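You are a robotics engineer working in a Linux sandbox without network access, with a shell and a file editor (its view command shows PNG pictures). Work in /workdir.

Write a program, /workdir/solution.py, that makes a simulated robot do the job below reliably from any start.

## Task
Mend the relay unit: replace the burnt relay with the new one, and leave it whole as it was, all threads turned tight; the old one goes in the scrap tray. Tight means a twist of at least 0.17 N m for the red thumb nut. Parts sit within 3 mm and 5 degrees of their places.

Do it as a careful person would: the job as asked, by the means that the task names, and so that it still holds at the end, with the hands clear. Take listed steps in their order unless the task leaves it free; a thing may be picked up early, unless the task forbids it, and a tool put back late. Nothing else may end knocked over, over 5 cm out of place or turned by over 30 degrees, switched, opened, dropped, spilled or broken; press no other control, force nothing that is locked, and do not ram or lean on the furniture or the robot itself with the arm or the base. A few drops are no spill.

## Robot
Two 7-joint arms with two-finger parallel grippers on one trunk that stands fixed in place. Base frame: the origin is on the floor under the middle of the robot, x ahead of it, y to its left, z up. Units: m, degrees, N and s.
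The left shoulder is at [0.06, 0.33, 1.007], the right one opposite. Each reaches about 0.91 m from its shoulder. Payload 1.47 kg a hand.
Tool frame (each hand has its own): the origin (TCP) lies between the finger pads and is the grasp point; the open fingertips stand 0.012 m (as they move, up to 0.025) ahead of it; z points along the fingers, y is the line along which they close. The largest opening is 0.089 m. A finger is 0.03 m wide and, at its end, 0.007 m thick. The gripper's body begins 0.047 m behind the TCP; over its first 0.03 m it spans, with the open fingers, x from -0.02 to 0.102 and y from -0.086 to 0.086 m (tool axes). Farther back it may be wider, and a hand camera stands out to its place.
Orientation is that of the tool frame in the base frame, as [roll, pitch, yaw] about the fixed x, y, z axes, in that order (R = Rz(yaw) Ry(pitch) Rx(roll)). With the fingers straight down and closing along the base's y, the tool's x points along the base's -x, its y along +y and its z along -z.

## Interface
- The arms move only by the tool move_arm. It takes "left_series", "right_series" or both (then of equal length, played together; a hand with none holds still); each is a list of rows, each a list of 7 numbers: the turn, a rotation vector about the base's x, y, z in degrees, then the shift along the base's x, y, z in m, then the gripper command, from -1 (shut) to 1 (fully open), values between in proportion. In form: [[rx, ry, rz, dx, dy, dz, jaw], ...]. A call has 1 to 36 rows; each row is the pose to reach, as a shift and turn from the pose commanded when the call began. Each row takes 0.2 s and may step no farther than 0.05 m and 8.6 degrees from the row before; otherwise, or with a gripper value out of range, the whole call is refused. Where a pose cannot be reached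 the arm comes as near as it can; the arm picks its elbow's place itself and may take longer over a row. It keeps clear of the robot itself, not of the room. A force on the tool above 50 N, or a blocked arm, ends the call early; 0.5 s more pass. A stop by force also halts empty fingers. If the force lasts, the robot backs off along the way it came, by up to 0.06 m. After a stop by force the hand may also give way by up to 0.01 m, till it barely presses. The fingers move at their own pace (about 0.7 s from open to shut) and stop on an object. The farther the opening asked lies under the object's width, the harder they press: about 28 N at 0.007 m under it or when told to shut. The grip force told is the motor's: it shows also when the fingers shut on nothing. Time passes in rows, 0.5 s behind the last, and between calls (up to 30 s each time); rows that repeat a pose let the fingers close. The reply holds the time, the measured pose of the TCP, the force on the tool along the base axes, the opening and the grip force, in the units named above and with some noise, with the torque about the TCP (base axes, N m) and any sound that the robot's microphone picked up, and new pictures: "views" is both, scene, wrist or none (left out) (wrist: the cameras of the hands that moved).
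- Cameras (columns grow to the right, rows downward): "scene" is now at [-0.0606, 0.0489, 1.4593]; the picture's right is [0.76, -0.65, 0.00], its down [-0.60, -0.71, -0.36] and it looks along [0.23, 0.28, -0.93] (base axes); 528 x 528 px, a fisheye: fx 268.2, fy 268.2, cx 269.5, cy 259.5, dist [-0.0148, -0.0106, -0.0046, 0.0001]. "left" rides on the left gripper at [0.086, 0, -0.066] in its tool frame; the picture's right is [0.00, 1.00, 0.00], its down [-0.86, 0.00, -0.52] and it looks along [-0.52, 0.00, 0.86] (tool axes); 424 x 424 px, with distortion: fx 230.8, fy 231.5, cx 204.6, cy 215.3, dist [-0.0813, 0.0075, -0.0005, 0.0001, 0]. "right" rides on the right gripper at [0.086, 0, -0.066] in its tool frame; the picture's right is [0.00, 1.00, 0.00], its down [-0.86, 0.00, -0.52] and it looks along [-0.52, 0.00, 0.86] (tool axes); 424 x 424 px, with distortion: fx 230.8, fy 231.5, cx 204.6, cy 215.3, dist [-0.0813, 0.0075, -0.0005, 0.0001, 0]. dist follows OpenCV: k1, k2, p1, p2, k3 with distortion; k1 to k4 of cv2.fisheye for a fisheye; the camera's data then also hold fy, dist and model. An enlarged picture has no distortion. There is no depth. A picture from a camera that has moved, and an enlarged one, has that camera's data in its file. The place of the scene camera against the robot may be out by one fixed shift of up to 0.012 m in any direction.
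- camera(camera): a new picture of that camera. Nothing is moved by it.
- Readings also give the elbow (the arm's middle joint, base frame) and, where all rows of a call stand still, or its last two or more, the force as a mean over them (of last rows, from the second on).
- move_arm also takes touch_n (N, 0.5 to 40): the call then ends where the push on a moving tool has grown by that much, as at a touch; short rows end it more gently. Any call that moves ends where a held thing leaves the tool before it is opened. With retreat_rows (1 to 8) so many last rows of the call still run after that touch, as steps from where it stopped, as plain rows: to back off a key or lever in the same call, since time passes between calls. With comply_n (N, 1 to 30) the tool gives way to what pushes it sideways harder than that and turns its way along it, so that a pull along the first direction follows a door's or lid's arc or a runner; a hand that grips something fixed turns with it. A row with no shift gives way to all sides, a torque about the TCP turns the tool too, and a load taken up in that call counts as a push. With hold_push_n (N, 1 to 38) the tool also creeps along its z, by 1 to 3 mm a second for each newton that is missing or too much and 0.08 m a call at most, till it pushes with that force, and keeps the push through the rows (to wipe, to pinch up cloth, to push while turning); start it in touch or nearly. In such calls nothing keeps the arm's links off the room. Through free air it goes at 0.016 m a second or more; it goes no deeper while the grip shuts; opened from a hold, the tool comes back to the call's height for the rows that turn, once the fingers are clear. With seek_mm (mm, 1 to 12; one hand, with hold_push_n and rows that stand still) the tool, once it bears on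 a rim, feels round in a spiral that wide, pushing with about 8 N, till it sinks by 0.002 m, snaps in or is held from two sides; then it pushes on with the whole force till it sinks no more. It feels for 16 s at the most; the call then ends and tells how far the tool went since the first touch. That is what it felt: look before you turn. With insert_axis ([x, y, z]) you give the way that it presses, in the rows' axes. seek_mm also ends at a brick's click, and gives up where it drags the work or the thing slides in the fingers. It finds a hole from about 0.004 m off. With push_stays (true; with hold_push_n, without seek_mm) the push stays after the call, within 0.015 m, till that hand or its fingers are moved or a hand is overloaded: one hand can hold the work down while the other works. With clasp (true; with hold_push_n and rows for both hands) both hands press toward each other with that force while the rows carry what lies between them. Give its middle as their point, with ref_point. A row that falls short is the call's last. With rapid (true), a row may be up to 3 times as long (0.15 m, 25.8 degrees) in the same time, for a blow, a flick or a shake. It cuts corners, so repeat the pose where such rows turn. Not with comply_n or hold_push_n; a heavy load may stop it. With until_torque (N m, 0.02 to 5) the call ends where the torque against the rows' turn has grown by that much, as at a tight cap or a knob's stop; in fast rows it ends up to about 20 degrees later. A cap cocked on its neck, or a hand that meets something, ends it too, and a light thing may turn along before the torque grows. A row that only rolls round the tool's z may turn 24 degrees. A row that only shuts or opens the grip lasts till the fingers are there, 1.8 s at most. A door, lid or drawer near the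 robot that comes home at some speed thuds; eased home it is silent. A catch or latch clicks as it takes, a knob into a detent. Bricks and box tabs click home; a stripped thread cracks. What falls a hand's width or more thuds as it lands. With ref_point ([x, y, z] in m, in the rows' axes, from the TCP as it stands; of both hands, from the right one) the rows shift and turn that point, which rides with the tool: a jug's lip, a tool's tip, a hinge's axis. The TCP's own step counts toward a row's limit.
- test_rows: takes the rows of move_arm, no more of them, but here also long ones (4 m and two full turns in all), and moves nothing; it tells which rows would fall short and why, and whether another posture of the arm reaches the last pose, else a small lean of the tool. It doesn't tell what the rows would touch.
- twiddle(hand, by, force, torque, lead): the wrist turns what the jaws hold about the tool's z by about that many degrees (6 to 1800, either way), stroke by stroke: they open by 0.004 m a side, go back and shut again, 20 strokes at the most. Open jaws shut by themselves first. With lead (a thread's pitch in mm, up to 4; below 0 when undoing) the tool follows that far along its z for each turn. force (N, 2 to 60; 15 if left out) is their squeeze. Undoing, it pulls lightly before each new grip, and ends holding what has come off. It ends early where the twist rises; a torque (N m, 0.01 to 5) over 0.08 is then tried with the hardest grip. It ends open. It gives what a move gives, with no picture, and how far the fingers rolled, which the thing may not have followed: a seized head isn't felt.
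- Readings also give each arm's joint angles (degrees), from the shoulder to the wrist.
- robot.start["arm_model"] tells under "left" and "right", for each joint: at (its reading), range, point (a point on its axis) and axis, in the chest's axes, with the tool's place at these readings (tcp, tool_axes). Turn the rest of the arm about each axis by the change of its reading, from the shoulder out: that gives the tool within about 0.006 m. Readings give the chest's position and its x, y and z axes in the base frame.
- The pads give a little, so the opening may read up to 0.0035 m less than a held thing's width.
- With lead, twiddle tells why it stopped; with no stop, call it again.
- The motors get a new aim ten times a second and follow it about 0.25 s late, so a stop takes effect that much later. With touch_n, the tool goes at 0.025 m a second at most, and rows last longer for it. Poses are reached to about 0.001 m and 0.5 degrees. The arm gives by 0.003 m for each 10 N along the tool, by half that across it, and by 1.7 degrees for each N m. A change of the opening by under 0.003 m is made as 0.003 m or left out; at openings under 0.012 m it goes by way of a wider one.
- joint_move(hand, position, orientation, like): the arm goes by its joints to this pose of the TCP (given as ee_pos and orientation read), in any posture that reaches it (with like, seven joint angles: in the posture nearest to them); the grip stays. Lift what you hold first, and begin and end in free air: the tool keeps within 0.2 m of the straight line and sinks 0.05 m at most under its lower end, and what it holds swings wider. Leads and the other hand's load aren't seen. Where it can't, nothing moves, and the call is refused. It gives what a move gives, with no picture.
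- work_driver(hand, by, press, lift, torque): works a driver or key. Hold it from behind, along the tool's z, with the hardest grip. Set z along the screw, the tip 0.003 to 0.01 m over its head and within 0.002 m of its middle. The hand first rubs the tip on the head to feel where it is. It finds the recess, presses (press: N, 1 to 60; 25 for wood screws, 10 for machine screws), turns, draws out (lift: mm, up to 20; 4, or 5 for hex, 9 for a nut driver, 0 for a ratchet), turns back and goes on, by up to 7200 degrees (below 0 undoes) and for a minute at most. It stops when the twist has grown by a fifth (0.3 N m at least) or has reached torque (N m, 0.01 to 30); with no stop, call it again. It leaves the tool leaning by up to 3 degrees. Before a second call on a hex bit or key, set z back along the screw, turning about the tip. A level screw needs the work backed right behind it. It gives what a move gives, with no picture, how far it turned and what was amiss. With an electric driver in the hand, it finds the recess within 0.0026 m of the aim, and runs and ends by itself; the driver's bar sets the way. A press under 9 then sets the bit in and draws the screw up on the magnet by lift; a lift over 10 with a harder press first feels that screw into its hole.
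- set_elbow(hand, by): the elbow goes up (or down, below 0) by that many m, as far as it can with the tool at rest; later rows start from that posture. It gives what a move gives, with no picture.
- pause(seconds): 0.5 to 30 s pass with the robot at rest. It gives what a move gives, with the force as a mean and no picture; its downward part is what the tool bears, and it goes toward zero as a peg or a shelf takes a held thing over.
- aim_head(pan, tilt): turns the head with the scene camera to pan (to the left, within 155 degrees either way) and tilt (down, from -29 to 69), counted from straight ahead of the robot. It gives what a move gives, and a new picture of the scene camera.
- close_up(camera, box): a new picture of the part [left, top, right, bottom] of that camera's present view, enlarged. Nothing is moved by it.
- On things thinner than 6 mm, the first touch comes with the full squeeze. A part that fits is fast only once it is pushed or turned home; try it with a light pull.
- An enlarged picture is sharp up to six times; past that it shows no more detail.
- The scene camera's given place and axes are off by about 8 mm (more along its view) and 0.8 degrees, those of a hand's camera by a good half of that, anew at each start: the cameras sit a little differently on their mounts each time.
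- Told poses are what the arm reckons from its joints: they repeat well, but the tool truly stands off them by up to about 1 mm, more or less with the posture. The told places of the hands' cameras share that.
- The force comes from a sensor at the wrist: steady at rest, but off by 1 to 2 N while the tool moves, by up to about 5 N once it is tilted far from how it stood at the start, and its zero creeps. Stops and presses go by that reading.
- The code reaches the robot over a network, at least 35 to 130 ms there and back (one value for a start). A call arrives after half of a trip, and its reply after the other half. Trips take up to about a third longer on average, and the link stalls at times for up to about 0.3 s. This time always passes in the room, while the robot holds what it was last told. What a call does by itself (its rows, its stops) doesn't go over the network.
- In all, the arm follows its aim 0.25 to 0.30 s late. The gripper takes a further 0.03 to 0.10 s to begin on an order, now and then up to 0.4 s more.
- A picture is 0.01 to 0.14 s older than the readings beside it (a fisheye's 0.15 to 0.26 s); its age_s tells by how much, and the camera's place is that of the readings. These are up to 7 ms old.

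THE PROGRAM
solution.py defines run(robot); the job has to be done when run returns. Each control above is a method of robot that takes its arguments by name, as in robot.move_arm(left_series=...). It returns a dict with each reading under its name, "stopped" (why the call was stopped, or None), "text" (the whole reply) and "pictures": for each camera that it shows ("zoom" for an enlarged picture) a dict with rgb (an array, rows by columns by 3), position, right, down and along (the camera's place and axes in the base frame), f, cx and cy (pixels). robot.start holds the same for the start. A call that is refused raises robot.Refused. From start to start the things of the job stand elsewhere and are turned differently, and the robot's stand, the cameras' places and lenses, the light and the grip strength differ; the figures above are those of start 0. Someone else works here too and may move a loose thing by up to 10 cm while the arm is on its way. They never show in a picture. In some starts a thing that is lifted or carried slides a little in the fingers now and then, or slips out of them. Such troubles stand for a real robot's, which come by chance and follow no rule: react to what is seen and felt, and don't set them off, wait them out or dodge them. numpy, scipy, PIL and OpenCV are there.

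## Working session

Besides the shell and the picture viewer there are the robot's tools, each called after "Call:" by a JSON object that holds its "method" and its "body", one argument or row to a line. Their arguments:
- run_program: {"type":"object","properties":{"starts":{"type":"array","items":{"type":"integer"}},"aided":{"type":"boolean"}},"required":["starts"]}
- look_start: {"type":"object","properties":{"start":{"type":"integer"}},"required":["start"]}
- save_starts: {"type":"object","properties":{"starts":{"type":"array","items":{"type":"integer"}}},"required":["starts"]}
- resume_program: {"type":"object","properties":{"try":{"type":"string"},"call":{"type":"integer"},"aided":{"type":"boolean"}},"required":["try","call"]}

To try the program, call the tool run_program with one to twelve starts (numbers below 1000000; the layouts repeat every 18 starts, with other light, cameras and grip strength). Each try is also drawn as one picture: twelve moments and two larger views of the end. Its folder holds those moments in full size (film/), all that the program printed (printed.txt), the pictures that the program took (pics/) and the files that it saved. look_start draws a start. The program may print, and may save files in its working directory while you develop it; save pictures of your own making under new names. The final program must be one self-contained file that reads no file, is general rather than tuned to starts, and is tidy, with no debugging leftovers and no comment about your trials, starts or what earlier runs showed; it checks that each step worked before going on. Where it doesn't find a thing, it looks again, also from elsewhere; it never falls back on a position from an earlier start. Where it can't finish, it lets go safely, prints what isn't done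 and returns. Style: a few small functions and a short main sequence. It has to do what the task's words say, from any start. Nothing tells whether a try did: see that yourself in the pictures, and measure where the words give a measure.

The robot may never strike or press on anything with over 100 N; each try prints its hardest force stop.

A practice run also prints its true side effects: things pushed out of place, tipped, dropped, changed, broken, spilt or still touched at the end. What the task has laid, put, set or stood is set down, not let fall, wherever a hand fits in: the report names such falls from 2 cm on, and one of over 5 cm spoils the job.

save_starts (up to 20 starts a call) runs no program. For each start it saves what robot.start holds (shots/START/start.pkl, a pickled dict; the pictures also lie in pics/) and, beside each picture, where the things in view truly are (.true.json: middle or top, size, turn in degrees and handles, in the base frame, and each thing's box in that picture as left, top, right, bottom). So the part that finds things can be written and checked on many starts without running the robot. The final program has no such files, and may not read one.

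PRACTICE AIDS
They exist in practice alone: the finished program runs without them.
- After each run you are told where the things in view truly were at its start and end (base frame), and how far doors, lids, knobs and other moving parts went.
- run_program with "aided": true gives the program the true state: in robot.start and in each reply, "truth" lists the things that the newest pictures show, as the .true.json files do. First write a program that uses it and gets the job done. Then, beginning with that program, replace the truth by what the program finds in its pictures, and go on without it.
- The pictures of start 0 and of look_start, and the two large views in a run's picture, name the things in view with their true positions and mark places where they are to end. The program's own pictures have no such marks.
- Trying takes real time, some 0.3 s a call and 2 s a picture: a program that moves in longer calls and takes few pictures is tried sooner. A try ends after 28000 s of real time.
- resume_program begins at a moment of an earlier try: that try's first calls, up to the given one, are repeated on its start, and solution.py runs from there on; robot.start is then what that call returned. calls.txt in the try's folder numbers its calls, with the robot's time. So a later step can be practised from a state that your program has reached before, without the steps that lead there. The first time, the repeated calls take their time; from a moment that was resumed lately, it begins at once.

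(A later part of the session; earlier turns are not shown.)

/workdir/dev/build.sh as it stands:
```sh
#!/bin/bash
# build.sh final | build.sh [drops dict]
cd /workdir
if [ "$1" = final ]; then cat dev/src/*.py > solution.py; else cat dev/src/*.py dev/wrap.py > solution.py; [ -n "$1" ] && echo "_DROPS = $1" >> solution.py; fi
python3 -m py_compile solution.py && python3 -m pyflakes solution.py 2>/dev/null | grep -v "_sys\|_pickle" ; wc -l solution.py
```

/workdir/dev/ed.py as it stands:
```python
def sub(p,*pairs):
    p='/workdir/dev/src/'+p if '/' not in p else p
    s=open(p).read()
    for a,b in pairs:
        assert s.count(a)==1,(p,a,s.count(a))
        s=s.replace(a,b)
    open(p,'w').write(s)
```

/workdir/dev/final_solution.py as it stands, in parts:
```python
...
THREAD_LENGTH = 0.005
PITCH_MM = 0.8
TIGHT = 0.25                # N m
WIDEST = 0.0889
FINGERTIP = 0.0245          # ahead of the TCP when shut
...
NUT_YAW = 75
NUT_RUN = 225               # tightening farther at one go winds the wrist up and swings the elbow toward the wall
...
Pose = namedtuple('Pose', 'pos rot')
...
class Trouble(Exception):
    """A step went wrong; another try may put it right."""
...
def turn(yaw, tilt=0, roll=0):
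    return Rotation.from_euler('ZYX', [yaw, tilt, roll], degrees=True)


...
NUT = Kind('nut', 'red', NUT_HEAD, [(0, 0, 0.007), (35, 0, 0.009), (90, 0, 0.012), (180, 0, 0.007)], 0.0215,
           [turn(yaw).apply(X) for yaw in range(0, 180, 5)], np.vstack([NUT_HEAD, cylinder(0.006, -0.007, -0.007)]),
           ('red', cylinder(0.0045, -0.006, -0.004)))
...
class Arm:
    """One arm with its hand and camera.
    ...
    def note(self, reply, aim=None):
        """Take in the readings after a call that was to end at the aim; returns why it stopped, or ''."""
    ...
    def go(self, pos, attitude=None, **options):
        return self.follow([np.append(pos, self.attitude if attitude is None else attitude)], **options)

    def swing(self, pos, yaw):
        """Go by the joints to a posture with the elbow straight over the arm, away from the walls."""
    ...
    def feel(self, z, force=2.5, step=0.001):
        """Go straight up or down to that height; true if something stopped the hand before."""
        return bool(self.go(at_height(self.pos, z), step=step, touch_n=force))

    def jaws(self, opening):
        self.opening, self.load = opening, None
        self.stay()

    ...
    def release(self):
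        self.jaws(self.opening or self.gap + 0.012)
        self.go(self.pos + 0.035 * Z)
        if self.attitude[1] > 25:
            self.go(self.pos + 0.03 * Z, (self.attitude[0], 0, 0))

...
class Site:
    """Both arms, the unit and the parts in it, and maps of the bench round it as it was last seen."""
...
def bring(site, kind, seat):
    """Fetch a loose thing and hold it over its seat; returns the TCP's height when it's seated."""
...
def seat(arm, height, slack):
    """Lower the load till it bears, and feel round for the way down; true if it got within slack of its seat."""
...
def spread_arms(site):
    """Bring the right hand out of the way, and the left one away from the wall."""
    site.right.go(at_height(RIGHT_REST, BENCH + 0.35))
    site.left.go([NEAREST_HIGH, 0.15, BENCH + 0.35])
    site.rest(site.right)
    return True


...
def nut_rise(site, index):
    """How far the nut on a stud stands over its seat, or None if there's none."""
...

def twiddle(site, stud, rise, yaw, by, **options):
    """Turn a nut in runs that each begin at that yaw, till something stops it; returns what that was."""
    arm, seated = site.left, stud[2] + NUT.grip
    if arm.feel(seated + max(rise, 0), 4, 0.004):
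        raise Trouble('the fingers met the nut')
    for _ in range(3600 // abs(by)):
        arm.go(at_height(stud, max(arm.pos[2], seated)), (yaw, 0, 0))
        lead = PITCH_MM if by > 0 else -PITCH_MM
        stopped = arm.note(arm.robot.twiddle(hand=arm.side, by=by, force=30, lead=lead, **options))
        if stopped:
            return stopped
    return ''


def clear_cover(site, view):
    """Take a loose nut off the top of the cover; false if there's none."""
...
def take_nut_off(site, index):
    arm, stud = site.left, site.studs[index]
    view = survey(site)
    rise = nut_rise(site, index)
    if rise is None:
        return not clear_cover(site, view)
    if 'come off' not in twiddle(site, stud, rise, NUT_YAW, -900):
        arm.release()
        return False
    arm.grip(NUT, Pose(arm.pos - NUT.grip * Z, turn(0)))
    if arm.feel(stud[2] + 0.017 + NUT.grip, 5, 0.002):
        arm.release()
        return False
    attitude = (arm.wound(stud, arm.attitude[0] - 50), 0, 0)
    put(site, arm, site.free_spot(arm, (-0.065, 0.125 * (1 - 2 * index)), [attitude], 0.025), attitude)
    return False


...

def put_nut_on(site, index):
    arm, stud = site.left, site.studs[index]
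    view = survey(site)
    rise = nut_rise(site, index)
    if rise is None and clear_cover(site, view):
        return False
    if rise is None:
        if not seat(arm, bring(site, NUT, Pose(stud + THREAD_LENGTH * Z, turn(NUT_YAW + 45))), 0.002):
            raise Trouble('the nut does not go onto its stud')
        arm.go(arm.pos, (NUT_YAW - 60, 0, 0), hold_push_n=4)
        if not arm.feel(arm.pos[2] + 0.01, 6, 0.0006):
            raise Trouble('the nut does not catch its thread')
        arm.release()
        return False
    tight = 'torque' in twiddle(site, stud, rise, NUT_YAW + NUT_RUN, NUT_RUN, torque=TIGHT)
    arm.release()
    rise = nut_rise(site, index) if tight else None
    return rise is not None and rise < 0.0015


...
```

```bash
cd /workdir; for d in runs/019_*; do echo $d; grep "twiddle" $d/log.txt | grep -i "torque" | grep -v "None" | tail -30 | grep -i "twist" | cut -c1-420 | tail -2; done | head -60; ls dev; ls *.md dev/*.md dev/notes* 2>/dev/null
```

```text
runs/019_start64
342 t1109.4 twiddle<put_nut_on twiddle {'by': 225, 'force': 30, 'lead': 0.8, 'torque': 0.25} [0.5502, 0.1676, 0.8386] [-81, 0, 0] gap 0.036 F[0.4, -1.5, -0.4] || fingers rolled: 46.0 | strokes: 2 | stopped: the twist at the wrist rose to the torque asked for JOINTS [27, 18, -9, 116, 4, 46, 115] elbow [0.1901, 0.273, 1.2689]
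414 t1365.3 twiddle<put_nut_on twiddle {'by': 225, 'force': 30, 'lead': 0.8, 'torque': 0.25} [0.5501, 0.0333, 0.8361] [-85, 0, 0] gap 0.0371 F[0.6, -1.1, -0.7] || fingers rolled: 40.0 | strokes: 2 | stopped: the twist at the wrist rose to the torque asked for JOINTS [40, 28, -10, 101, 7, 51, 121] elbow [0.207, 0.218, 1.2399]
runs/019_start65
356 t1089.1 twiddle<put_nut_on twiddle {'by': 225, 'force': 30, 'lead': 0.8, 'torque': 0.25} [0.6501, 0.266, 0.8352] [-86, 0, 0] gap 0.0371 F[-0.4, -0.4, 0.5] || fingers rolled: 51.0 | strokes: 2 | stopped: the twist at the wrist rose to the torque asked for JOINTS [20, 33, -16, 96, 10, 53, 94] elbow [0.2539, 0.2761, 1.2261]
544 t1551.2 twiddle<put_nut_on twiddle {'by': 225, 'force': 30, 'lead': 0.8, 'torque': 0.25} [0.6503, 0.1324, 0.8362] [-85, 0, 0] gap 0.0371 F[-0.5, 0.0, 0.6] || fingers rolled: 41.0 | strokes: 2 | stopped: the twist at the wrist rose to the torque asked for JOINTS [30, 38, -15, 87, 11, 57, 107] elbow [0.2569, 0.2309, 1.207]
runs/019_start66
343 t1079.1 twiddle<put_nut_on twiddle {'by': 225, 'force': 30, 'lead': 0.8, 'torque': 0.25} [0.6502, 0.1682, 0.8392] [-84, 0, 0] gap 0.036 F[0.2, -0.2, -0.3] || fingers rolled: 41.0 | strokes: 2 | stopped: the twist at the wrist rose to the torque asked for JOINTS [27, 36, -15, 90, 11, 56, 104] elbow [0.255, 0.244, 1.2149]
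416 t1327.9 twiddle<put_nut_on twiddle {'by': 225, 'force': 30, 'lead': 0.8, 'torque': 0.25} [0.65, 0.033, 0.8388] [-171, 0, 0] gap 0.0381 F[-0.4, 0.6, -0.8] || fingers rolled: 85.0 | strokes: 3 | stopped: the twist at the wrist rose to the torque asked for JOINTS [26, 45, 1, 72, -1, 62, 37] elbow [0.2789, 0.2209, 1.176]
runs/019_start67
340 t1079.9 twiddle<put_nut_on twiddle {'by': 225, 'force': 30, 'lead': 0.8, 'torque': 0.25} [0.5994, 0.1676, 0.8369] [-81, 0, 0] gap 0.0372 F[-0.7, -0.5, 1.1] || fingers rolled: 47.0 | strokes: 2 | stopped: the twist at the wrist rose to the torque asked for JOINTS [29, 27, -14, 104, 8, 50, 111] elbow [0.2209, 0.2549, 1.246]
413 t1343.8 twiddle<put_nut_on twiddle {'by': 225, 'force': 30, 'lead': 0.8, 'torque': 0.25} [0.5998, 0.0339, 0.8365] [-76, 0, 0] gap 0.0372 F[-0.4, 0.0, 0.6] || fingers rolled: 47.0 | strokes: 2 | stopped: the twist at the wrist rose to the torque asked for JOINTS [41, 37, -15, 89, 11, 56, 126] elbow [0.232, 0.1987, 1.212]
runs/019_start68
341 t1081.1 twiddle<put_nut_on twiddle {'by': 225, 'force': 30, 'lead': 0.8, 'torque': 0.25} [0.6, 0.2157, 0.8366] [-98, 0, 0] gap 0.0381 F[-0.1, 0.0, -0.1] || fingers rolled: 86.0 | strokes: 3 | stopped: the twist at the wrist rose to the torque asked for JOINTS [22, 25, -11, 107, 6, 48, 90] elbow [0.22, 0.2771, 1.2519]
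413 t1328.9 twiddle<put_nut_on twiddle {'by': 225, 'force': 30, 'lead': 0.8, 'torque': 0.25} [0.5997, 0.081, 0.8383] [-119, 1, 0] gap 0.0381 F[-0.1, -0.5, -0.6] || fingers rolled: 107.0 | strokes: 3 | stopped: the twist at the wrist rose to the torque asked for JOINTS [31, 32, -7, 96, 4, 53, 84] elbow [0.233, 0.234, 1.229]
runs/019_start69
342 t1089.7 twiddle<put_nut_on twiddle {'by': 225, 'force': 30, 'lead': 0.8, 'torque': 0.25} [0.6501, 0.266, 0.8365] [-80, 0, 0] gap 0.0371 F[0.5, 0.3, -0.5] || fingers rolled: 41.0 | strokes: 2 | stopped: the twist at the wrist rose to the torque asked for JOINTS [20, 33, -17, 96, 12, 53, 99] elbow [0.2531, 0.2751, 1.226]
414 t1334.3 twiddle<put_nut_on twiddle {'by': 225, 'force': 30, 'lead': 0.8, 'torque': 0.25} [0.65, 0.1327, 0.8371] [-145, 0, 0] gap 0.0371 F[0.4, 0.7, -0.9] || fingers rolled: 63.0 | strokes: 3 | stopped: the twist at the wrist rose to the torque asked for JOINTS [22, 37, -4, 87, 3, 56, 52] elbow [0.2639, 0.2531, 1.2091]
runs/019_start70
341 t1095.0 twiddle<put_nut_on twiddle {'by': 225, 'force': 30, 'lead': 0.8, 'torque': 0.25} [0.5996, 0.2659, 0.8373] [-149, 0, 0] gap 0.0372 F[0.7, -0.8, 0.6] || fingers rolled: 84.0 | strokes: 3 | stopped: the twist at the wrist rose to the torque asked for JOINTS [10, 23, -4, 110, 2, 48, 36] elbow [0.2201, 0.305, 1.2569]
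412 t1338.4 twiddle<put_nut_on twiddle {'by': 225, 'force': 30, 'lead': 0.8, 'torque': 0.25} [0.5995, 0.132, 0.8364] [-147, 0, 0] gap 0.0372 F[0.9, -1.2, 0.1] || fingers rolled: 85.0 | strokes: 3 | stopped: the twist at the wrist rose to the torque asked for JOINTS [22, 28, -2, 101, 1, 51, 52] elbow [0.2321, 0.2629, 1.24]
runs/019_start71
343 t1075.7 twiddle<put_nut_on twiddle {'by': 225, 'force': 30, 'lead': 0.8, 'torque': 0.25} [0.55, 0.1669, 0.8376] [-77, 0, 0] gap 0.0371 F[0.1, 0.6, -0.1] || fingers rolled: 41.0 | strokes: 2 | stopped: the twist at the wrist rose to the torque asked for JOINTS [28, 19, -10, 116, 5, 46, 118] elbow [0.19, 0.2718, 1.2679]
416 t1339.5 twiddle<put_nut_on twiddle {'by': 225, 'force': 30, 'lead': 0.8, 'torque': 0.25} [0.5501, 0.0324, 0.8385] [-148, 0, 0] gap 0.0371 F[0.1, 1.3, 0.0] || fingers rolled: 85.0 | strokes: 3 | stopped: the twist at the wrist rose to the torque asked for JOINTS [31, 28, 0, 101, -1, 51, 64] elbow [0.2171, 0.2349, 1.241]
runs/019_start72
363 t1172.4 twiddle<put_nut_on twiddle {'by': 225, 'force': 30, 'lead': 0.8, 'torque': 0.25} [0.6, 0.2171, 0.8356] [-151, 0, 0] gap 0.0372 F[-0.1, 0.1, -1.0] || fingers rolled: 83.0 | strokes: 3 | stopped: the twist at the wrist rose to the torque asked for JOINTS [14, 24, -2, 108, 1, 48, 40] elbow [0.224, 0.292, 1.2528]
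434 t1421.8 twiddle<put_nut_on twiddle {'by': 225, 'force': 30, 'lead': 0.8, 'torque': 0.25} [0.6004, 0.0832, 0.8364] [-161, 0, 0] gap 0.0381 F[0.1, 0.6, -0.6] || fingers rolled: 83.0 | strokes: 3 | stopped: the twist at the wrist rose to the torque asked for JOINTS [24, 32, 1, 96, 0, 53, 44] elbow [0.241, 0.249, 1.2288]
runs/019_start73
406 t1241.3 twiddle<put_nut_on twiddle {'by': 225, 'force': 30, 'lead': 0.8, 'torque': 0.25} [0.6, 0.2172, 0.8375] [-79, 0, 0] gap 0.0359 F[-0.1, 0.1, 0.8] || fingers rolled: 41.0 | strokes: 2 | stopped: the twist at the wrist rose to the torque asked for JOINTS [24, 25, -14, 107, 8, 49, 107] elbow [0.2188, 0.272, 1.2519]
479 t1497.1 twiddle<put_nut_on twiddle {'by': 225, 'force': 30, 'lead': 0.8, 'torque': 0.25} [0.5999, 0.0829, 0.8362] [-141, 0, 0] gap 0.0372 F[-0.3, 0.0, 0.8] || fingers rolled: 63.0 | strokes: 3 | stopped: the twist at the wrist rose to the torque asked for JOINTS [27, 32, -3, 96, 2, 52, 63] elbow [0.2369, 0.2419, 1.2289]
runs/019_start74
376 t1156.5 twiddle<put_nut_on twiddle {'by': 225, 'force': 30, 'lead': 0.8, 'torque': 0.25} [0.6001, 0.1668, 0.8375] [-79, 0, 0] gap 0.0372 F[0.0, -0.1, -0.5] || fingers rolled: 41.0 | strokes: 2 | stopped: the twist at the wrist rose to the torque asked for JOINTS [29, 27, -14, 104, 8, 50, 112] elbow [0.2223, 0.2541, 1.2452]
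448 t1404.0 twiddle<put_nut_on twiddle {'by': 225, 'force': 30, 'lead': 0.8, 'torque': 0.25} [0.5998, 0.0325, 0.8365] [-78, 0, 0] gap 0.036 F[-0.3, -0.6, 0.0] || fingers rolled: 41.0 | strokes: 2 | stopped: the twist at the wrist rose to the torque asked for JOINTS [40, 37, -15, 89, 11, 56, 124] elbow [0.233, 0.1999, 1.212]
runs/019_start77
343 t1065.8 twiddle<put_nut_on twiddle {'by': 225, 'force': 30, 'lead': 0.8, 'torque': 0.25} [0.5497, 0.1676, 0.8354] [-85, 0, 0] gap 0.0372 F[-0.1, 0.5, 0.1] || fingers rolled: 41.0 | strokes: 2 | stopped: the twist at the wrist rose to the torque asked for JOINTS [26, 19, -8, 116, 4, 45, 111] elbow [0.1911, 0.2731, 1.2679]
415 t1311.3 twiddle<put_nut_on twiddle {'by': 225, 'force': 30, 'lead': 0.8, 'torque': 0.25} [0.5489, 0.0322, 0.8358] [-150, 0, 0] gap 0.0372 F[-0.5, 0.4, 0.0] || fingers rolled: 84.0 | strokes: 3 | stopped: the twist at the wrist rose to the torque asked for JOINTS [31, 28, 1, 102, -1, 50, 62] elbow [0.2172, 0.2361, 1.2419]
brief.sh
build.sh
ed.py
elb.py
exp3.py
exp4.py
exp5.py
final_solution.py
geo.py
kin.py
lg.sh
lib.py
lib2.py
m.png
m2.png
m3.png
m_left0.png
m_left1.png
m_right0.png
m_right1.png
m_scene0.png
m_scene1.png
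mont.py
mounts.pkl
old
pr.sh
rb.sh
resume.py
solution_v1.py
src
t_cal.py
t_col.py
t_col2.py
t_cov.py
t_elbow.py
t_elbow2.py
t_hand.py
t_ik.py
t_map.py
t_pose.py
t_reg.py
t_rel.py
t_site.py
t_start.py
t_tint.py
t_tip.py
t_tip2.py
t_x.py
tl.py
twist_test.py
v1
wrap.py
```

```bash
cd /workdir; cat > dev/twist_test.py <<'EOF'


def nut_truth(robot, stud):
    truth = robot.camera(camera='left')['truth']
    nuts = [t for t in truth if 'thumb' in t['name'] and np.linalg.norm(np.array(t['centre']) - stud) < 0.02]
    return [(t['yaw'], t['centre'][2]) for t in nuts]


def run(robot):
    shots = {side: robot.camera(camera=side) for side in ('right', 'left')}
    robot.start['pictures'] = {side: shots[side]['pictures'][side] for side in shots}
    arm = Arm(robot, 'left')
    middle = np.array(_U)
    arm.opening = 0.038
    arm.swing(np.array([middle[0] - 0.05, middle[1], 0.90]), 90)
    for side in (1, -1):
        stud = np.array([middle[0], middle[1] + 0.067 * side, 0.814])
        arm.opening = 0.038
        arm.go(stud + 0.06 * Z, (110, 0, 0))
        print('nut', side, 'before', nut_truth(robot, stud))
        for limit in _LIMITS:
            arm.go(stud + 0.06 * Z, (110, 0, 0))
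            arm.feel(stud[2] + NUT.grip, 4, 0.004)
            arm.jaws(0)
            pos = arm.pos.copy()
            rows = [np.append(pos, (110 - _STEP * k, 0, 0)) for k in range(1, 37)]
            jaw, back = -1, turn(*arm.attitude).inv()
            series = [[*(turn(*row[3:]) * back).as_rotvec(degrees=True), 0, 0, 0, jaw] for row in rows]
            reply = robot.move_arm(left_series=np.array(series).tolist(), until_torque=limit)
            arm.note(reply)
            rolled = 110 - arm.attitude[0]
            extra = [l for l in reply['text'].split('\n') if 'sound' in l or 'crack' in l]
            arm.opening = 0.038
            arm.release()
            print(' limit', limit, 'rolled %.1f' % rolled, 'stopped', reply['stopped'], 'Tz', reply['left_wrist_torque'][2], 'grip', reply['left_grasp_force'], extra, nut_truth(robot, stud))
        arm.go(stud + 0.06 * Z)
    arm.swing(np.array([0.5, middle[1], 1.05]), 10)
EOF
cat dev/final_solution.py dev/twist_test.py > solution.py; echo "_U = (0.6, 0.1); _STEP = 0.5; _LIMITS = [0.12, 0.15, 0.17, 0.2, 0.23, 0.26, 0.3, 0.35]" >> solution.py; python3 -m py_compile solution.py
```

```text
(no output)
```

Call:
{"method": "resume_program", "body": {
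  "try": "021_start114",
  "call": 471,
  "aided": true
}}

```text
start 114: the program ran to its end; ended at 1656 s after 123 calls; force stops 0; side effects: none; picture: runs/023_start114/film.png
truly, at the start (base frame, m): clear relay cover middle [0.6, 0.1, 0.783], turned -90.0 degrees; relay middle [0.6, 0.142, 0.782], turned -90.0 degrees; relay middle [0.518, 0.058, 0.754], turned 141.0 degrees; relay middle [0.6, 0.058, 0.782], turned -90.0 degrees; red thumb nut middle [0.6, 0.167, 0.814], turned -90.0 degrees; red thumb nut middle [0.6, 0.033, 0.814], turned -90.0 degrees; burnt relay middle [0.6, 0.1, 0.782], turned -90.0 degrees; switcher scrap top [0.621, 0.341, 0.744], turned -111.0 degrees; scrap tray middle [0.621, 0.341, 0.751], turned -111.0 degrees; wing nut middle [0.702, -0.32, 0.784], turned -90.0 degrees
truly, at the end (base frame, m): clear relay cover middle [0.6, 0.1, 0.783], turned -90.0 degrees; relay middle [0.6, 0.142, 0.782], turned -90.0 degrees; relay middle [0.6, 0.1, 0.782], turned -90.0 degrees; relay middle [0.6, 0.058, 0.782], turned -90.0 degrees; red thumb nut middle [0.6, 0.167, 0.814], turned -19.0 degrees; red thumb nut middle [0.6, 0.033, 0.814], turned -87.0 degrees; burnt relay middle [0.623, 0.341, 0.762], turned -90.0 degrees; switcher scrap top [0.621, 0.341, 0.744], turned -111.0 degrees; scrap tray middle [0.621, 0.341, 0.751], turned -111.0 degrees; parts scale tare button middle [0.664, -0.585, 0.779], slid to -0.0 (shut 0.0, open 0.002); relay unit leaflet middle [0.891, 0.136, 0.873], turned -110.0 degrees
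truly, parts that move: parts scale tare button slides from 0 (shut) to 2 (open) mm: -0 at the start, -0 to -0 on the way, -0 at the end
 commanded pose is now the measured one Tz -0.07 grip 28.1 [] [(-10.0, 0.814)]
 limit 0.15 rolled 0.3 stopped stopped in row 3 (left hand): the torque grew by the amount asked; the commanded pose is now the measured one Tz -0.17 grip 28.1 [] [(-10.0, 0.814)]
 limit 0.17 rolled 0.5 stopped stopped in row 4 (left hand): the torque grew by the amount asked; the commanded pose is now the measured one Tz -0.05 grip 27.8 [] [(-10.0, 0.814)]
 limit 0.2 rolled 1.3 stopped stopped in row 4 (left hand): the torque grew by the amount asked; the commanded pose is now the measured one Tz -0.04 grip 27.7 [] [(-10.0, 0.814)]
 limit 0.23 rolled 13.0 stopped stopped in row 28 (left hand): the torque grew by the amount asked; the commanded pose is now the measured one Tz -0.01 grip 27.9 [] [(-12.0, 0.814)]
 limit 0.26 rolled 15.8 stopped stopped in row 34 (left hand): the torque grew by the amount asked; the commanded pose is now the measured one Tz 0.01 grip 27.9 [] [(-14.0, 0.814)]
 limit 0.3 rolled 17.5 stopped None Tz 0.14 grip 27.6 [] [(-17.0, 0.814)]
 limit 0.35 rolled 18.3 stopped None Tz 0.03 grip 28.0 [] [(-19.0, 0.814)]
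nut -1 before [(-80.0, 0.814)]
 limit 0.12 rolled 0.6 stopped stopped in row 3 (left hand): the torque grew by the amount asked; the commanded pose is now the measured one Tz -0.12 grip 27.8 [] [(-80.0, 0.814)]
 limit 0.15 rolled 0.4 stopped stopped in row 3 (left hand): the torque grew by the amount asked; the commanded pose is now the measured one Tz -0.09 grip 27.8 [] [(-80.0, 0.814)]
 limit 0.17 rolled 0.2 stopped stopped in row 3 (left hand): the torque grew by the amount asked; the commanded pose is now the measured one Tz -0.16 grip 28.0 [] [(-80.0, 0.814)]
 limit 0.2 rolled 10.0 stopped stopped in row 23 (left hand): the torque grew by the amount asked; the commanded pose is now the measured one Tz -0.1 grip 28.1 [] [(-80.0, 0.814)]
 limit 0.23 rolled 10.3 stopped stopped in row 22 (left hand): the torque grew by the amount asked; the commanded pose is now the measured one Tz -0.03 grip 27.8 [] [(-81.0, 0.814)]
 limit 0.26 rolled 12.9 stopped stopped in row 28 (left hand): the torque grew by the amount asked; the commanded pose is now the measured one Tz -0.05 grip 27.7 [] [(-83.0, 0.814)]
 limit 0.3 rolled 15.9 stopped stopped in row 35 (left hand): the torque grew by the amount asked; the commanded pose is now the measured one Tz 0.01 grip 27.5 [] [(-85.0, 0.814)]
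 limit 0.35 rolled 17.4 stopped None Tz 0.18 grip 28.1 [] [(-87.0, 0.814)]
```

```bash
cd /workdir; grep -n "torque" dev/exp*.py dev/old/* 2>/dev/null | head; cat > dev/twist_test.py <<'EOF'


def nut_truth(robot, stud):
    truth = robot.camera(camera='left')['truth']
    nuts = [t for t in truth if 'thumb' in t['name'] and np.linalg.norm(np.array(t['centre']) - stud) < 0.02]
    return [t['yaw'] for t in nuts]


def run(robot):
    shots = {side: robot.camera(camera=side) for side in ('right', 'left')}
    robot.start['pictures'] = {side: shots[side]['pictures'][side] for side in shots}
    arm = Arm(robot, 'left')
    middle = np.array(_U)
    arm.opening = 0.038
    arm.swing(np.array([middle[0] - 0.05, middle[1], 0.90]), 90)
    for side in (1, -1):
        stud = np.array([middle[0], middle[1] + 0.067 * side, 0.814])
        arm.opening = 0.038
        arm.go(stud + 0.06 * Z, (130, 0, 0))
        line = [f'nut {side} before {nut_truth(robot, stud)}']
        for limit in _LIMITS:
            arm.go(stud + 0.06 * Z, (130, 0, 0))
            arm.feel(stud[2] + NUT.grip, 4, 0.004)
            reply = robot.twiddle(hand='left', by=90, force=60, lead=0.8, torque=limit)
            arm.note(reply)
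            extra = [l[:60] for l in reply['text'].split('\n') if 'sound' in l or 'crack' in l or 'rolled' in l]
            arm.opening = 0.038
            arm.release()
            line.append(f"{limit}: {nut_truth(robot, stud)} {'asked' if 'asked' in (reply['stopped'] or '') else reply['stopped']} {' '.join(extra)[16:]}")
        print(' | '.join(line))
        arm.go(stud + 0.06 * Z)
    arm.swing(np.array([0.5, middle[1], 1.05]), 10)
EOF
cat dev/final_solution.py dev/twist_test.py > solution.py; echo "_U = (0.6, 0.1); _LIMITS = [0.12, 0.17, 0.2, 0.25, 0.25, 0.3, 0.35, 0.4, 0.5, 0.6]" >> solution.py; python3 -m py_compile solution.py
```

```text
dev/exp4.py:99:            r=roll(L,lo,(6 if i else 4) if slow else 22,until_torque=0.1 if i==0 else 0.22,**({'hold_push_n':3} if k<2 else {})); total+=hi-L.ang[0]; L.show(f'do {total:.0f}')
dev/exp4.py:108:        L.read(robot.twiddle(hand='left',by=60,lead=0.8,torque=0.25)); L.show('twiddle')
dev/old/d_job.py:168:    tight = 'torque' in twiddle(site, stud, rise, by=1800, lead=PITCH_MM, torque=TIGHT)
```

Call:
{"method": "resume_program", "body": {
  "try": "021_start114",
  "call": 471,
  "aided": true
}}

```text
start 114: the program ran to its end; ended at 1822 s after 131 calls; force stops 0; side effects: none; picture: runs/024_start114/film.png
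truly, at the start (base frame, m): clear relay cover middle [0.6, 0.1, 0.783], turned -90.0 degrees; relay middle [0.6, 0.142, 0.782], turned -90.0 degrees; relay middle [0.518, 0.058, 0.754], turned 141.0 degrees; relay middle [0.6, 0.058, 0.782], turned -90.0 degrees; red thumb nut middle [0.6, 0.167, 0.814], turned -90.0 degrees; red thumb nut middle [0.6, 0.033, 0.814], turned -90.0 degrees; burnt relay middle [0.6, 0.1, 0.782], turned -90.0 degrees; switcher scrap top [0.621, 0.341, 0.744], turned -111.0 degrees; scrap tray middle [0.621, 0.341, 0.751], turned -111.0 degrees; wing nut middle [0.702, -0.32, 0.784], turned -90.0 degrees
truly, at the end (base frame, m): clear relay cover middle [0.6, 0.1, 0.783], turned -90.0 degrees; relay middle [0.6, 0.142, 0.782], turned -90.0 degrees; relay middle [0.6, 0.1, 0.782], turned -90.0 degrees; relay middle [0.6, 0.058, 0.782], turned -90.0 degrees; red thumb nut middle [0.6, 0.167, 0.814], turned -34.0 degrees; red thumb nut middle [0.6, 0.033, 0.814], turned -100.0 degrees; burnt relay middle [0.623, 0.341, 0.762], turned -90.0 degrees; switcher scrap top [0.621, 0.341, 0.744], turned -111.0 degrees; scrap tray middle [0.621, 0.341, 0.751], turned -111.0 degrees; parts scale tare button middle [0.664, -0.585, 0.779], slid to -0.0 (shut 0.0, open 0.002); relay unit leaflet middle [0.891, 0.136, 0.873], turned -110.0 degrees
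truly, parts that move: parts scale tare button slides from 0 (shut) to 2 (open) mm: -0 at the start, -0 to -0 on the way, -0 at the end
nut 1 before [-10.0] | 0.12: [-14.0] asked 0.0 | 0.17: [-14.0] asked 0.0 | 0.2: [-15.0] asked 0.0 | 0.25: [-18.0] asked 1.0 | 0.25: [-19.0] asked 1.0 | 0.3: [-22.0] asked 1.0 | 0.35: [-26.0] asked 10.0 | 0.4: [-30.0] asked 1.0 | 0.5: [-33.0] None 90.0 | 0.6: [-34.0] None 90.0
nut -1 before [-80.0] | 0.12: [-86.0] asked 0.0 | 0.17: [-87.0] asked 1.0 | 0.2: [-88.0] asked 1.0 | 0.25: [-89.0] asked 1.0 | 0.25: [-92.0] asked 1.0 | 0.3: [-95.0] asked 1.0 | 0.35: [-95.0] asked 9.0 | 0.4: [-98.0] None 90.0 | 0.5: [-99.0] None 90.0 | 0.6: [-100.0] None 90.0
```

Call:
{"method": "resume_program", "body": {
  "try": "021_start114",
  "call": 7,
  "aided": true
}}

```text
start 114: the program ran to its end; ended at 390 s after 131 calls; force stops 0; side effects: none; picture: runs/025_start114/film.png
truly, at the start (base frame, m): clear relay cover middle [0.6, 0.1, 0.783], turned -90.0 degrees; relay middle [0.6, 0.142, 0.782], turned -90.0 degrees; relay middle [0.518, 0.058, 0.754], turned 141.0 degrees; relay middle [0.6, 0.058, 0.782], turned -90.0 degrees; red thumb nut middle [0.6, 0.167, 0.814], turned -90.0 degrees; red thumb nut middle [0.6, 0.033, 0.814], turned -90.0 degrees; burnt relay middle [0.6, 0.1, 0.782], turned -90.0 degrees; switcher scrap top [0.621, 0.341, 0.744], turned -111.0 degrees; scrap tray middle [0.621, 0.341, 0.751], turned -111.0 degrees; wing nut middle [0.702, -0.32, 0.784], turned -90.0 degrees
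truly, at the end (base frame, m): clear relay cover middle [0.6, 0.1, 0.783], turned -90.0 degrees; relay middle [0.6, 0.142, 0.782], turned -90.0 degrees; relay middle [0.518, 0.058, 0.754], turned 141.0 degrees; relay middle [0.6, 0.058, 0.782], turned -90.0 degrees; red thumb nut middle [0.6, 0.167, 0.814], turned -140.0 degrees; red thumb nut middle [0.6, 0.033, 0.814], turned -141.0 degrees; burnt relay middle [0.6, 0.1, 0.782], turned -90.0 degrees; switcher scrap top [0.621, 0.341, 0.744], turned -111.0 degrees; scrap tray middle [0.621, 0.341, 0.751], turned -111.0 degrees; parts scale tare button middle [0.664, -0.585, 0.779], slid to -0.0 (shut 0.0, open 0.002); relay unit leaflet middle [0.891, 0.136, 0.873], turned -110.0 degrees
truly, parts that move: parts scale tare button slides from 0 (shut) to 2 (open) mm: -0 at the start, -0 to -0 on the way, -0 at the end
nut 1 before [-90.0] | 0.12: [-102.0] asked 1.0 | 0.17: [-108.0] asked 1.0 | 0.2: [-122.0] asked 0.0 | 0.25: [-129.0] asked 1.0 | 0.25: [-131.0] asked 1.0 | 0.3: [-133.0] asked 1.0 | 0.35: [-135.0] asked 1.0 | 0.4: [-137.0] asked 10.0 | 0.5: [-139.0] None 90.0 | 0.6: [-140.0] None 90.0
nut -1 before [-90.0] | 0.12: [-100.0] asked 10.0 | 0.17: [-108.0] asked 1.0 | 0.2: [-123.0] asked 1.0 | 0.25: [-125.0] asked 1.0 | 0.25: [-126.0] asked 1.0 | 0.3: [-128.0] asked 1.0 | 0.35: [-134.0] asked 1.0 | 0.4: [-137.0] asked 16.0 | 0.5: [-140.0] None 90.0 | 0.6: [-141.0] None 90.0
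```

```bash
cd /workdir; cat > dev/twist_test.py <<'EOF'


def nut_truth(robot, stud):
    truth = robot.camera(camera='left')['truth']
    nuts = [t for t in truth if 'thumb' in t['name'] and np.linalg.norm(np.array(t['centre']) - stud) < 0.02]
    return int(nuts[0]['yaw']) if nuts else None


def run(robot):
    site = Site(robot)
    spread_arms(site)
    arm = site.left
    arm.opening = 0
    arm.swing(np.array([0.49, 0.15, 1.09]), 0)
    reply = robot.camera(camera='left')
    middle = np.array([t['centre'] for t in reply['truth'] if 'clear relay cover' in t['name']][0])
    print('grip', robot.pause(seconds=0.5)['left_grasp_force'])
    arm.opening = 0.038
    arm.swing(np.array([middle[0] - 0.05, middle[1], 0.90]), 90)

    def twist(stud, yaw, by, **options):
        arm.go(stud + 0.06 * Z, (yaw, 0, 0))
        arm.feel(stud[2] + NUT.grip, 4, 0.004)
        reply = robot.twiddle(hand='left', by=by, lead=0.8 * np.sign(by), **options)
        arm.note(reply)
        crack = '!CRACK' if 'crack' in reply['text'] else ''
        arm.opening = 0.038
        arm.release()
        return f"{nut_truth(robot, stud)}{'' if 'asked' in (reply['stopped'] or '') else 'n'}{crack}"

    for side in (1, -1):
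        stud = np.array([middle[0], middle[1] + 0.067 * side, 0.814])
        line = []
        for k in range(3):
            twist(stud, 75, -110 - 17 * k, force=30)
            line.append(twist(stud, 200, 225, force=30, torque=0.25) + '>' + twist(stud, 130, 30, force=60, torque=0.35))
        line += [twist(stud, 130, 90, force=60, torque=1.0) for _ in range(2)]
        print('nut', side, ' '.join(line))
        arm.go(stud + 0.06 * Z)
    arm.swing(np.array([0.5, middle[1], 1.05]), 10)
EOF
cat dev/final_solution.py dev/twist_test.py > solution.py; python3 -m py_compile solution.py
```

```text
(no output)
```

Call:
{"method": "run_program", "body": {
  "starts": [101,102,105,110,115,117],
  "aided": true
}}

```text
start 101: the program ran to its end; ended at 436 s after 144 calls; force stops 0; side effects: none; picture: runs/026_start101/film.png
truly, at the start (base frame, m): clear relay cover middle [0.65, 0.2, 0.783], turned -90.0 degrees; relay middle [0.65, 0.242, 0.782], turned -90.0 degrees; relay middle [0.739, 0.189, 0.754], turned -160.0 degrees; relay middle [0.65, 0.158, 0.782], turned -90.0 degrees; red thumb nut middle [0.65, 0.267, 0.814], turned -90.0 degrees; red thumb nut middle [0.65, 0.133, 0.814], turned -90.0 degrees; burnt relay middle [0.65, 0.2, 0.782], turned -90.0 degrees; switcher scrap top [0.608, 0.428, 0.744], turned -87.0 degrees; scrap tray middle [0.608, 0.428, 0.751], turned -87.0 degrees
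truly, at the end (base frame, m): clear relay cover middle [0.65, 0.2, 0.783], turned -90.0 degrees; relay middle [0.65, 0.242, 0.782], turned -90.0 degrees; relay middle [0.739, 0.189, 0.754], turned -160.0 degrees; relay middle [0.65, 0.158, 0.782], turned -90.0 degrees; red thumb nut middle [0.65, 0.267, 0.814], turned -139.0 degrees; red thumb nut middle [0.65, 0.133, 0.814], turned -139.0 degrees; burnt relay middle [0.65, 0.2, 0.782], turned -90.0 degrees; switcher scrap top [0.608, 0.428, 0.744], turned -87.0 degrees; scrap tray middle [0.608, 0.428, 0.751], turned -87.0 degrees; parts scale tare button middle [0.714, -0.485, 0.779], slid to -0.0 (shut 0.0, open 0.002)
truly, parts that move: parts scale tare button slides from 0 (shut) to 2 (open) mm: -0 at the start, -0 to -0 on the way, -0 at the end
grip 19.7
nut 1 -123>-135 -122>-130 -115>-129n -138n -139n
nut -1 -122>-129 -120>-137n -115>-134 -138n -139n

start 102: the program ran to its end; ended at 463 s after 144 calls; force stops 0; side effects: none; picture: runs/026_start102/film.png
truly, at the start (base frame, m): clear relay cover middle [0.65, 0.1, 0.783], turned -90.0 degrees; relay middle [0.65, 0.142, 0.782], turned -90.0 degrees; relay middle [0.563, 0.118, 0.754], turned 119.0 degrees; relay middle [0.65, 0.058, 0.782], turned -90.0 degrees; red thumb nut middle [0.65, 0.167, 0.814], turned -90.0 degrees; red thumb nut middle [0.65, 0.033, 0.814], turned -90.0 degrees; burnt relay middle [0.65, 0.1, 0.782], turned -90.0 degrees; switcher scrap top [0.662, 0.283, 0.744], turned 13.0 degrees; scrap tray middle [0.662, 0.283, 0.751], turned 13.0 degrees; steel parts dish middle [0.77, -0.32, 0.781], turned -90.0 degrees
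truly, at the end (base frame, m): clear relay cover middle [0.65, 0.1, 0.783], turned -90.0 degrees; relay middle [0.65, 0.142, 0.782], turned -90.0 degrees; relay middle [0.563, 0.118, 0.754], turned 119.0 degrees; relay middle [0.65, 0.058, 0.782], turned -90.0 degrees; red thumb nut middle [0.65, 0.167, 0.814], turned -139.0 degrees; red thumb nut middle [0.65, 0.033, 0.814], turned -140.0 degrees; burnt relay middle [0.65, 0.1, 0.782], turned -90.0 degrees; switcher scrap top [0.662, 0.283, 0.744], turned 13.0 degrees; scrap tray middle [0.662, 0.283, 0.751], turned 13.0 degrees; relay unit leaflet middle [0.892, 0.142, 0.873], turned -93.0 degrees
grip 19.9
nut 1 -123>-130 -124>-129 -124>-131 -138n -139n
nut -1 -124>-130 -119>-135 -118>-137n -139n -140n

start 105: the program ran to its end; ended at 445 s after 144 calls; force stops 0; side effects: none; picture: runs/026_start105/film.png
truly, at the start (base frame, m): clear relay cover middle [0.65, 0.2, 0.783], turned -90.0 degrees; relay middle [0.65, 0.242, 0.782], turned -90.0 degrees; relay middle [0.517, 0.296, 0.754], turned -112.0 degrees; relay middle [0.65, 0.158, 0.782], turned -90.0 degrees; red thumb nut middle [0.65, 0.267, 0.814], turned -90.0 degrees; red thumb nut middle [0.65, 0.133, 0.814], turned -90.0 degrees; burnt relay middle [0.65, 0.2, 0.782], turned -90.0 degrees; switcher scrap top [0.702, 0.439, 0.744], turned -97.0 degrees; scrap tray middle [0.702, 0.439, 0.751], turned -97.0 degrees
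truly, at the end (base frame, m): clear relay cover middle [0.65, 0.2, 0.783], turned -90.0 degrees; relay middle [0.65, 0.242, 0.782], turned -90.0 degrees; relay middle [0.517, 0.296, 0.754], turned -112.0 degrees; relay middle [0.65, 0.158, 0.782], turned -90.0 degrees; red thumb nut middle [0.65, 0.267, 0.814], turned -139.0 degrees; red thumb nut middle [0.65, 0.133, 0.814], turned -139.0 degrees; burnt relay middle [0.65, 0.2, 0.782], turned -90.0 degrees; switcher scrap top [0.702, 0.439, 0.744], turned -97.0 degrees; scrap tray middle [0.702, 0.439, 0.751], turned -97.0 degrees; parts scale tare button middle [0.714, -0.485, 0.779], slid to -0.0 (shut 0.0, open 0.002)
truly, parts that move: parts scale tare button slides from 0 (shut) to 2 (open) mm: -0 at the start, -0 to -0 on the way, -0 at the end
grip 22.1
nut 1 -132>-134 -122>-136 -118>-130 -138n -139n
nut -1 -123>-129 -119>-137n -115>-130n -138n -139n

start 110: the program ran to its end; ended at 448 s after 144 calls; force stops 0; side effects: none; picture: runs/026_start110/film.png
truly, at the start (base frame, m): clear relay cover middle [0.6, 0.1, 0.783], turned -90.0 degrees; relay middle [0.6, 0.142, 0.782], turned -90.0 degrees; relay middle [0.425, -0.01, 0.754], turned 84.0 degrees; relay middle [0.6, 0.058, 0.782], turned -90.0 degrees; red thumb nut middle [0.6, 0.167, 0.814], turned -90.0 degrees; red thumb nut middle [0.6, 0.033, 0.814], turned -90.0 degrees; burnt relay middle [0.6, 0.1, 0.782], turned -90.0 degrees; switcher scrap top [0.527, 0.306, 0.744], turned -68.0 degrees; scrap tray middle [0.527, 0.306, 0.751], turned -68.0 degrees; wing nut middle [0.702, -0.32, 0.784], turned -90.0 degrees; nut middle [0.738, -0.3, 0.778], turned -80.0 degrees; steel parts dish middle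 [0.72, -0.32, 0.781], turned -90.0 degrees; nut middle [0.74, -0.34, 0.778], turned -50.0 degrees
truly, at the end (base frame, m): clear relay cover middle [0.6, 0.1, 0.783], turned -90.0 degrees; relay middle [0.6, 0.142, 0.782], turned -90.0 degrees; relay middle [0.425, -0.01, 0.754], turned 84.0 degrees; relay middle [0.6, 0.058, 0.782], turned -90.0 degrees; red thumb nut middle [0.6, 0.167, 0.814], turned -139.0 degrees; red thumb nut middle [0.6, 0.033, 0.814], turned -140.0 degrees; burnt relay middle [0.6, 0.1, 0.782], turned -90.0 degrees; switcher scrap top [0.527, 0.306, 0.744], turned -68.0 degrees; scrap tray middle [0.527, 0.306, 0.751], turned -68.0 degrees; parts scale tare button middle [0.664, -0.585, 0.779], slid to -0.0 (shut 0.0, open 0.002)
truly, parts that move: parts scale tare button slides from 0 (shut) to 2 (open) mm: -0 at the start, -0 to -0 on the way, -0 at the end
grip 22.9
nut 1 -122>-128 -118>-138 -118>-130 -138n -139n
nut -1 -123>-133 -120>-133 -116>-132n -139n -140n

start 115: the program ran to its end; ended at 461 s after 144 calls; force stops 0; side effects: none; picture: runs/026_start115/film.png
truly, at the start (base frame, m): clear relay cover middle [0.7, 0.1, 0.783], turned -90.0 degrees; relay middle [0.7, 0.142, 0.782], turned -90.0 degrees; relay middle [0.606, 0.005, 0.754], turned 118.0 degrees; relay middle [0.7, 0.058, 0.782], turned -90.0 degrees; red thumb nut middle [0.7, 0.167, 0.814], turned -90.0 degrees; red thumb nut middle [0.7, 0.033, 0.814], turned -90.0 degrees; burnt relay middle [0.7, 0.1, 0.782], turned -90.0 degrees; switcher scrap top [0.637, 0.284, 0.744], turned 76.0 degrees; scrap tray middle [0.637, 0.284, 0.751], turned 76.0 degrees
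truly, at the end (base frame, m): clear relay cover middle [0.7, 0.1, 0.783], turned -90.0 degrees; relay middle [0.7, 0.142, 0.782], turned -90.0 degrees; relay middle [0.606, 0.005, 0.754], turned 118.0 degrees; relay middle [0.7, 0.058, 0.782], turned -90.0 degrees; red thumb nut middle [0.7, 0.167, 0.814], turned -139.0 degrees; red thumb nut middle [0.7, 0.033, 0.814], turned -140.0 degrees; burnt relay middle [0.7, 0.1, 0.782], turned -90.0 degrees; switcher scrap top [0.637, 0.284, 0.744], turned 76.0 degrees; scrap tray middle [0.637, 0.284, 0.751], turned 76.0 degrees
grip 20.5
nut 1 -121>-134 -122>-129 -121>-134 -138n -139n
nut -1 -123>-133 -123>-130 -120>-130 -139n -140n

start 117: the program ran to its end; ended at 464 s after 144 calls; force stops 0; side effects: none; picture: runs/026_start117/film.png
truly, at the start (base frame, m): clear relay cover middle [0.65, 0.1, 0.783], turned -90.0 degrees; relay middle [0.65, 0.142, 0.782], turned -90.0 degrees; relay middle [0.696, -0.028, 0.754], turned -169.0 degrees; relay middle [0.65, 0.058, 0.782], turned -90.0 degrees; red thumb nut middle [0.65, 0.167, 0.814], turned -90.0 degrees; red thumb nut middle [0.65, 0.033, 0.814], turned -90.0 degrees; burnt relay middle [0.65, 0.1, 0.782], turned -90.0 degrees; switcher scrap top [0.658, 0.286, 0.744], turned -165.0 degrees; scrap tray middle [0.658, 0.286, 0.751], turned -165.0 degrees
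truly, at the end (base frame, m): clear relay cover middle [0.65, 0.1, 0.783], turned -90.0 degrees; relay middle [0.65, 0.142, 0.782], turned -90.0 degrees; relay middle [0.696, -0.028, 0.754], turned -169.0 degrees; relay middle [0.65, 0.058, 0.782], turned -90.0 degrees; red thumb nut middle [0.65, 0.167, 0.814], turned -139.0 degrees; red thumb nut middle [0.65, 0.033, 0.814], turned -140.0 degrees; burnt relay middle [0.65, 0.1, 0.782], turned -90.0 degrees; switcher scrap top [0.658, 0.286, 0.744], turned -165.0 degrees; scrap tray middle [0.658, 0.286, 0.751], turned -165.0 degrees
grip 22.7
nut 1 -128>-132 -120>-137 -117>-133n -138n -139n
nut -1 -123>-129 -119>-137 -118>-137 -138n -140n
```

```bash
cd /workdir/dev; python3 - <<'EOF'
from ed import sub
sub('a_see.py', ("TIGHT = 0.25                # N m\n", "SNUG, FIRM = 0.25, 0.35     # N m at the wrist: to run a nut down, and for its last short turn\n"))
sub('d_job.py',
    ("def twiddle(site, stud, rise, yaw, by, **options):", "def twiddle(site, stud, rise, yaw, by, runs, **options):"),
    ("    for _ in range(3600 // abs(by)):\n", "    for _ in range(runs):\n"),
    ("twiddle(site, stud, rise, NUT_YAW, -900):", "twiddle(site, stud, rise, NUT_YAW, -900, 4):"),
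    ("""def put_nut_on(site, index):
""", """def tighten(site, index, rise):
    \"\"\"Run a nut down till it bears and, once it's seen on its seat, turn it firm; true if it got there.\"\"\"
    arm, stud = site.left, site.studs[index]
    snug = 'torque' in twiddle(site, stud, rise, NUT_YAW + NUT_RUN, NUT_RUN, 16, torque=SNUG)
    arm.release()
    rise = nut_rise(site, index) if snug else None
    if rise is None or rise > 0.0015:
        return False
    twiddle(site, stud, rise, NUT_YAW, 30, 1, torque=FIRM)
    arm.release()
    return True


def put_nut_on(site, index):
"""),
    ("""    if rise is None and clear_cover(site, view):
        return False
    if rise is None:
        if not seat(arm, bring(site, NUT, Pose(stud + THREAD_LENGTH * Z, turn(NUT_YAW + 45))), 0.002):
            raise Trouble('the nut does not go onto its stud')
        arm.go(arm.pos, (NUT_YAW - 60, 0, 0), hold_push_n=4)
        if not arm.feel(arm.pos[2] + 0.01, 6, 0.0006):
            raise Trouble('the nut does not catch its thread')
        arm.release()
        return False
    tight = 'torque' in twiddle(site, stud, rise, NUT_YAW + NUT_RUN, NUT_RUN, torque=TIGHT)
    arm.release()
    rise = nut_rise(site, index) if tight else None
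    return rise is not None and rise < 0.0015
""", """    if rise is not None:
        return tighten(site, index, rise)
    if clear_cover(site, view):
        return False
    if not seat(arm, bring(site, NUT, Pose(stud + THREAD_LENGTH * Z, turn(NUT_YAW + 45))), 0.002):
        raise Trouble('the nut does not go onto its stud')
    arm.go(arm.pos, (NUT_YAW - 60, 0, 0), hold_push_n=4)
    if not arm.feel(arm.pos[2] + 0.01, 6, 0.0006):
        raise Trouble('the nut does not catch its thread')
    arm.release()
    return False
"""))
EOF
cd ..; dev/build.sh final; grep -n "TIGHT\|twiddle(" solution.py; cp solution.py dev/final_solution.py
```

```text
1120 solution.py
902:def twiddle(site, stud, rise, yaw, by, runs, **options):
910:        stopped = arm.note(arm.robot.twiddle(hand=arm.side, by=by, force=30, lead=lead, **options))
933:    if 'come off' not in twiddle(site, stud, rise, NUT_YAW, -900, 4):
1025:    snug = 'torque' in twiddle(site, stud, rise, NUT_YAW + NUT_RUN, NUT_RUN, 16, torque=SNUG)
1030:    twiddle(site, stud, rise, NUT_YAW, 30, 1, torque=FIRM)
```

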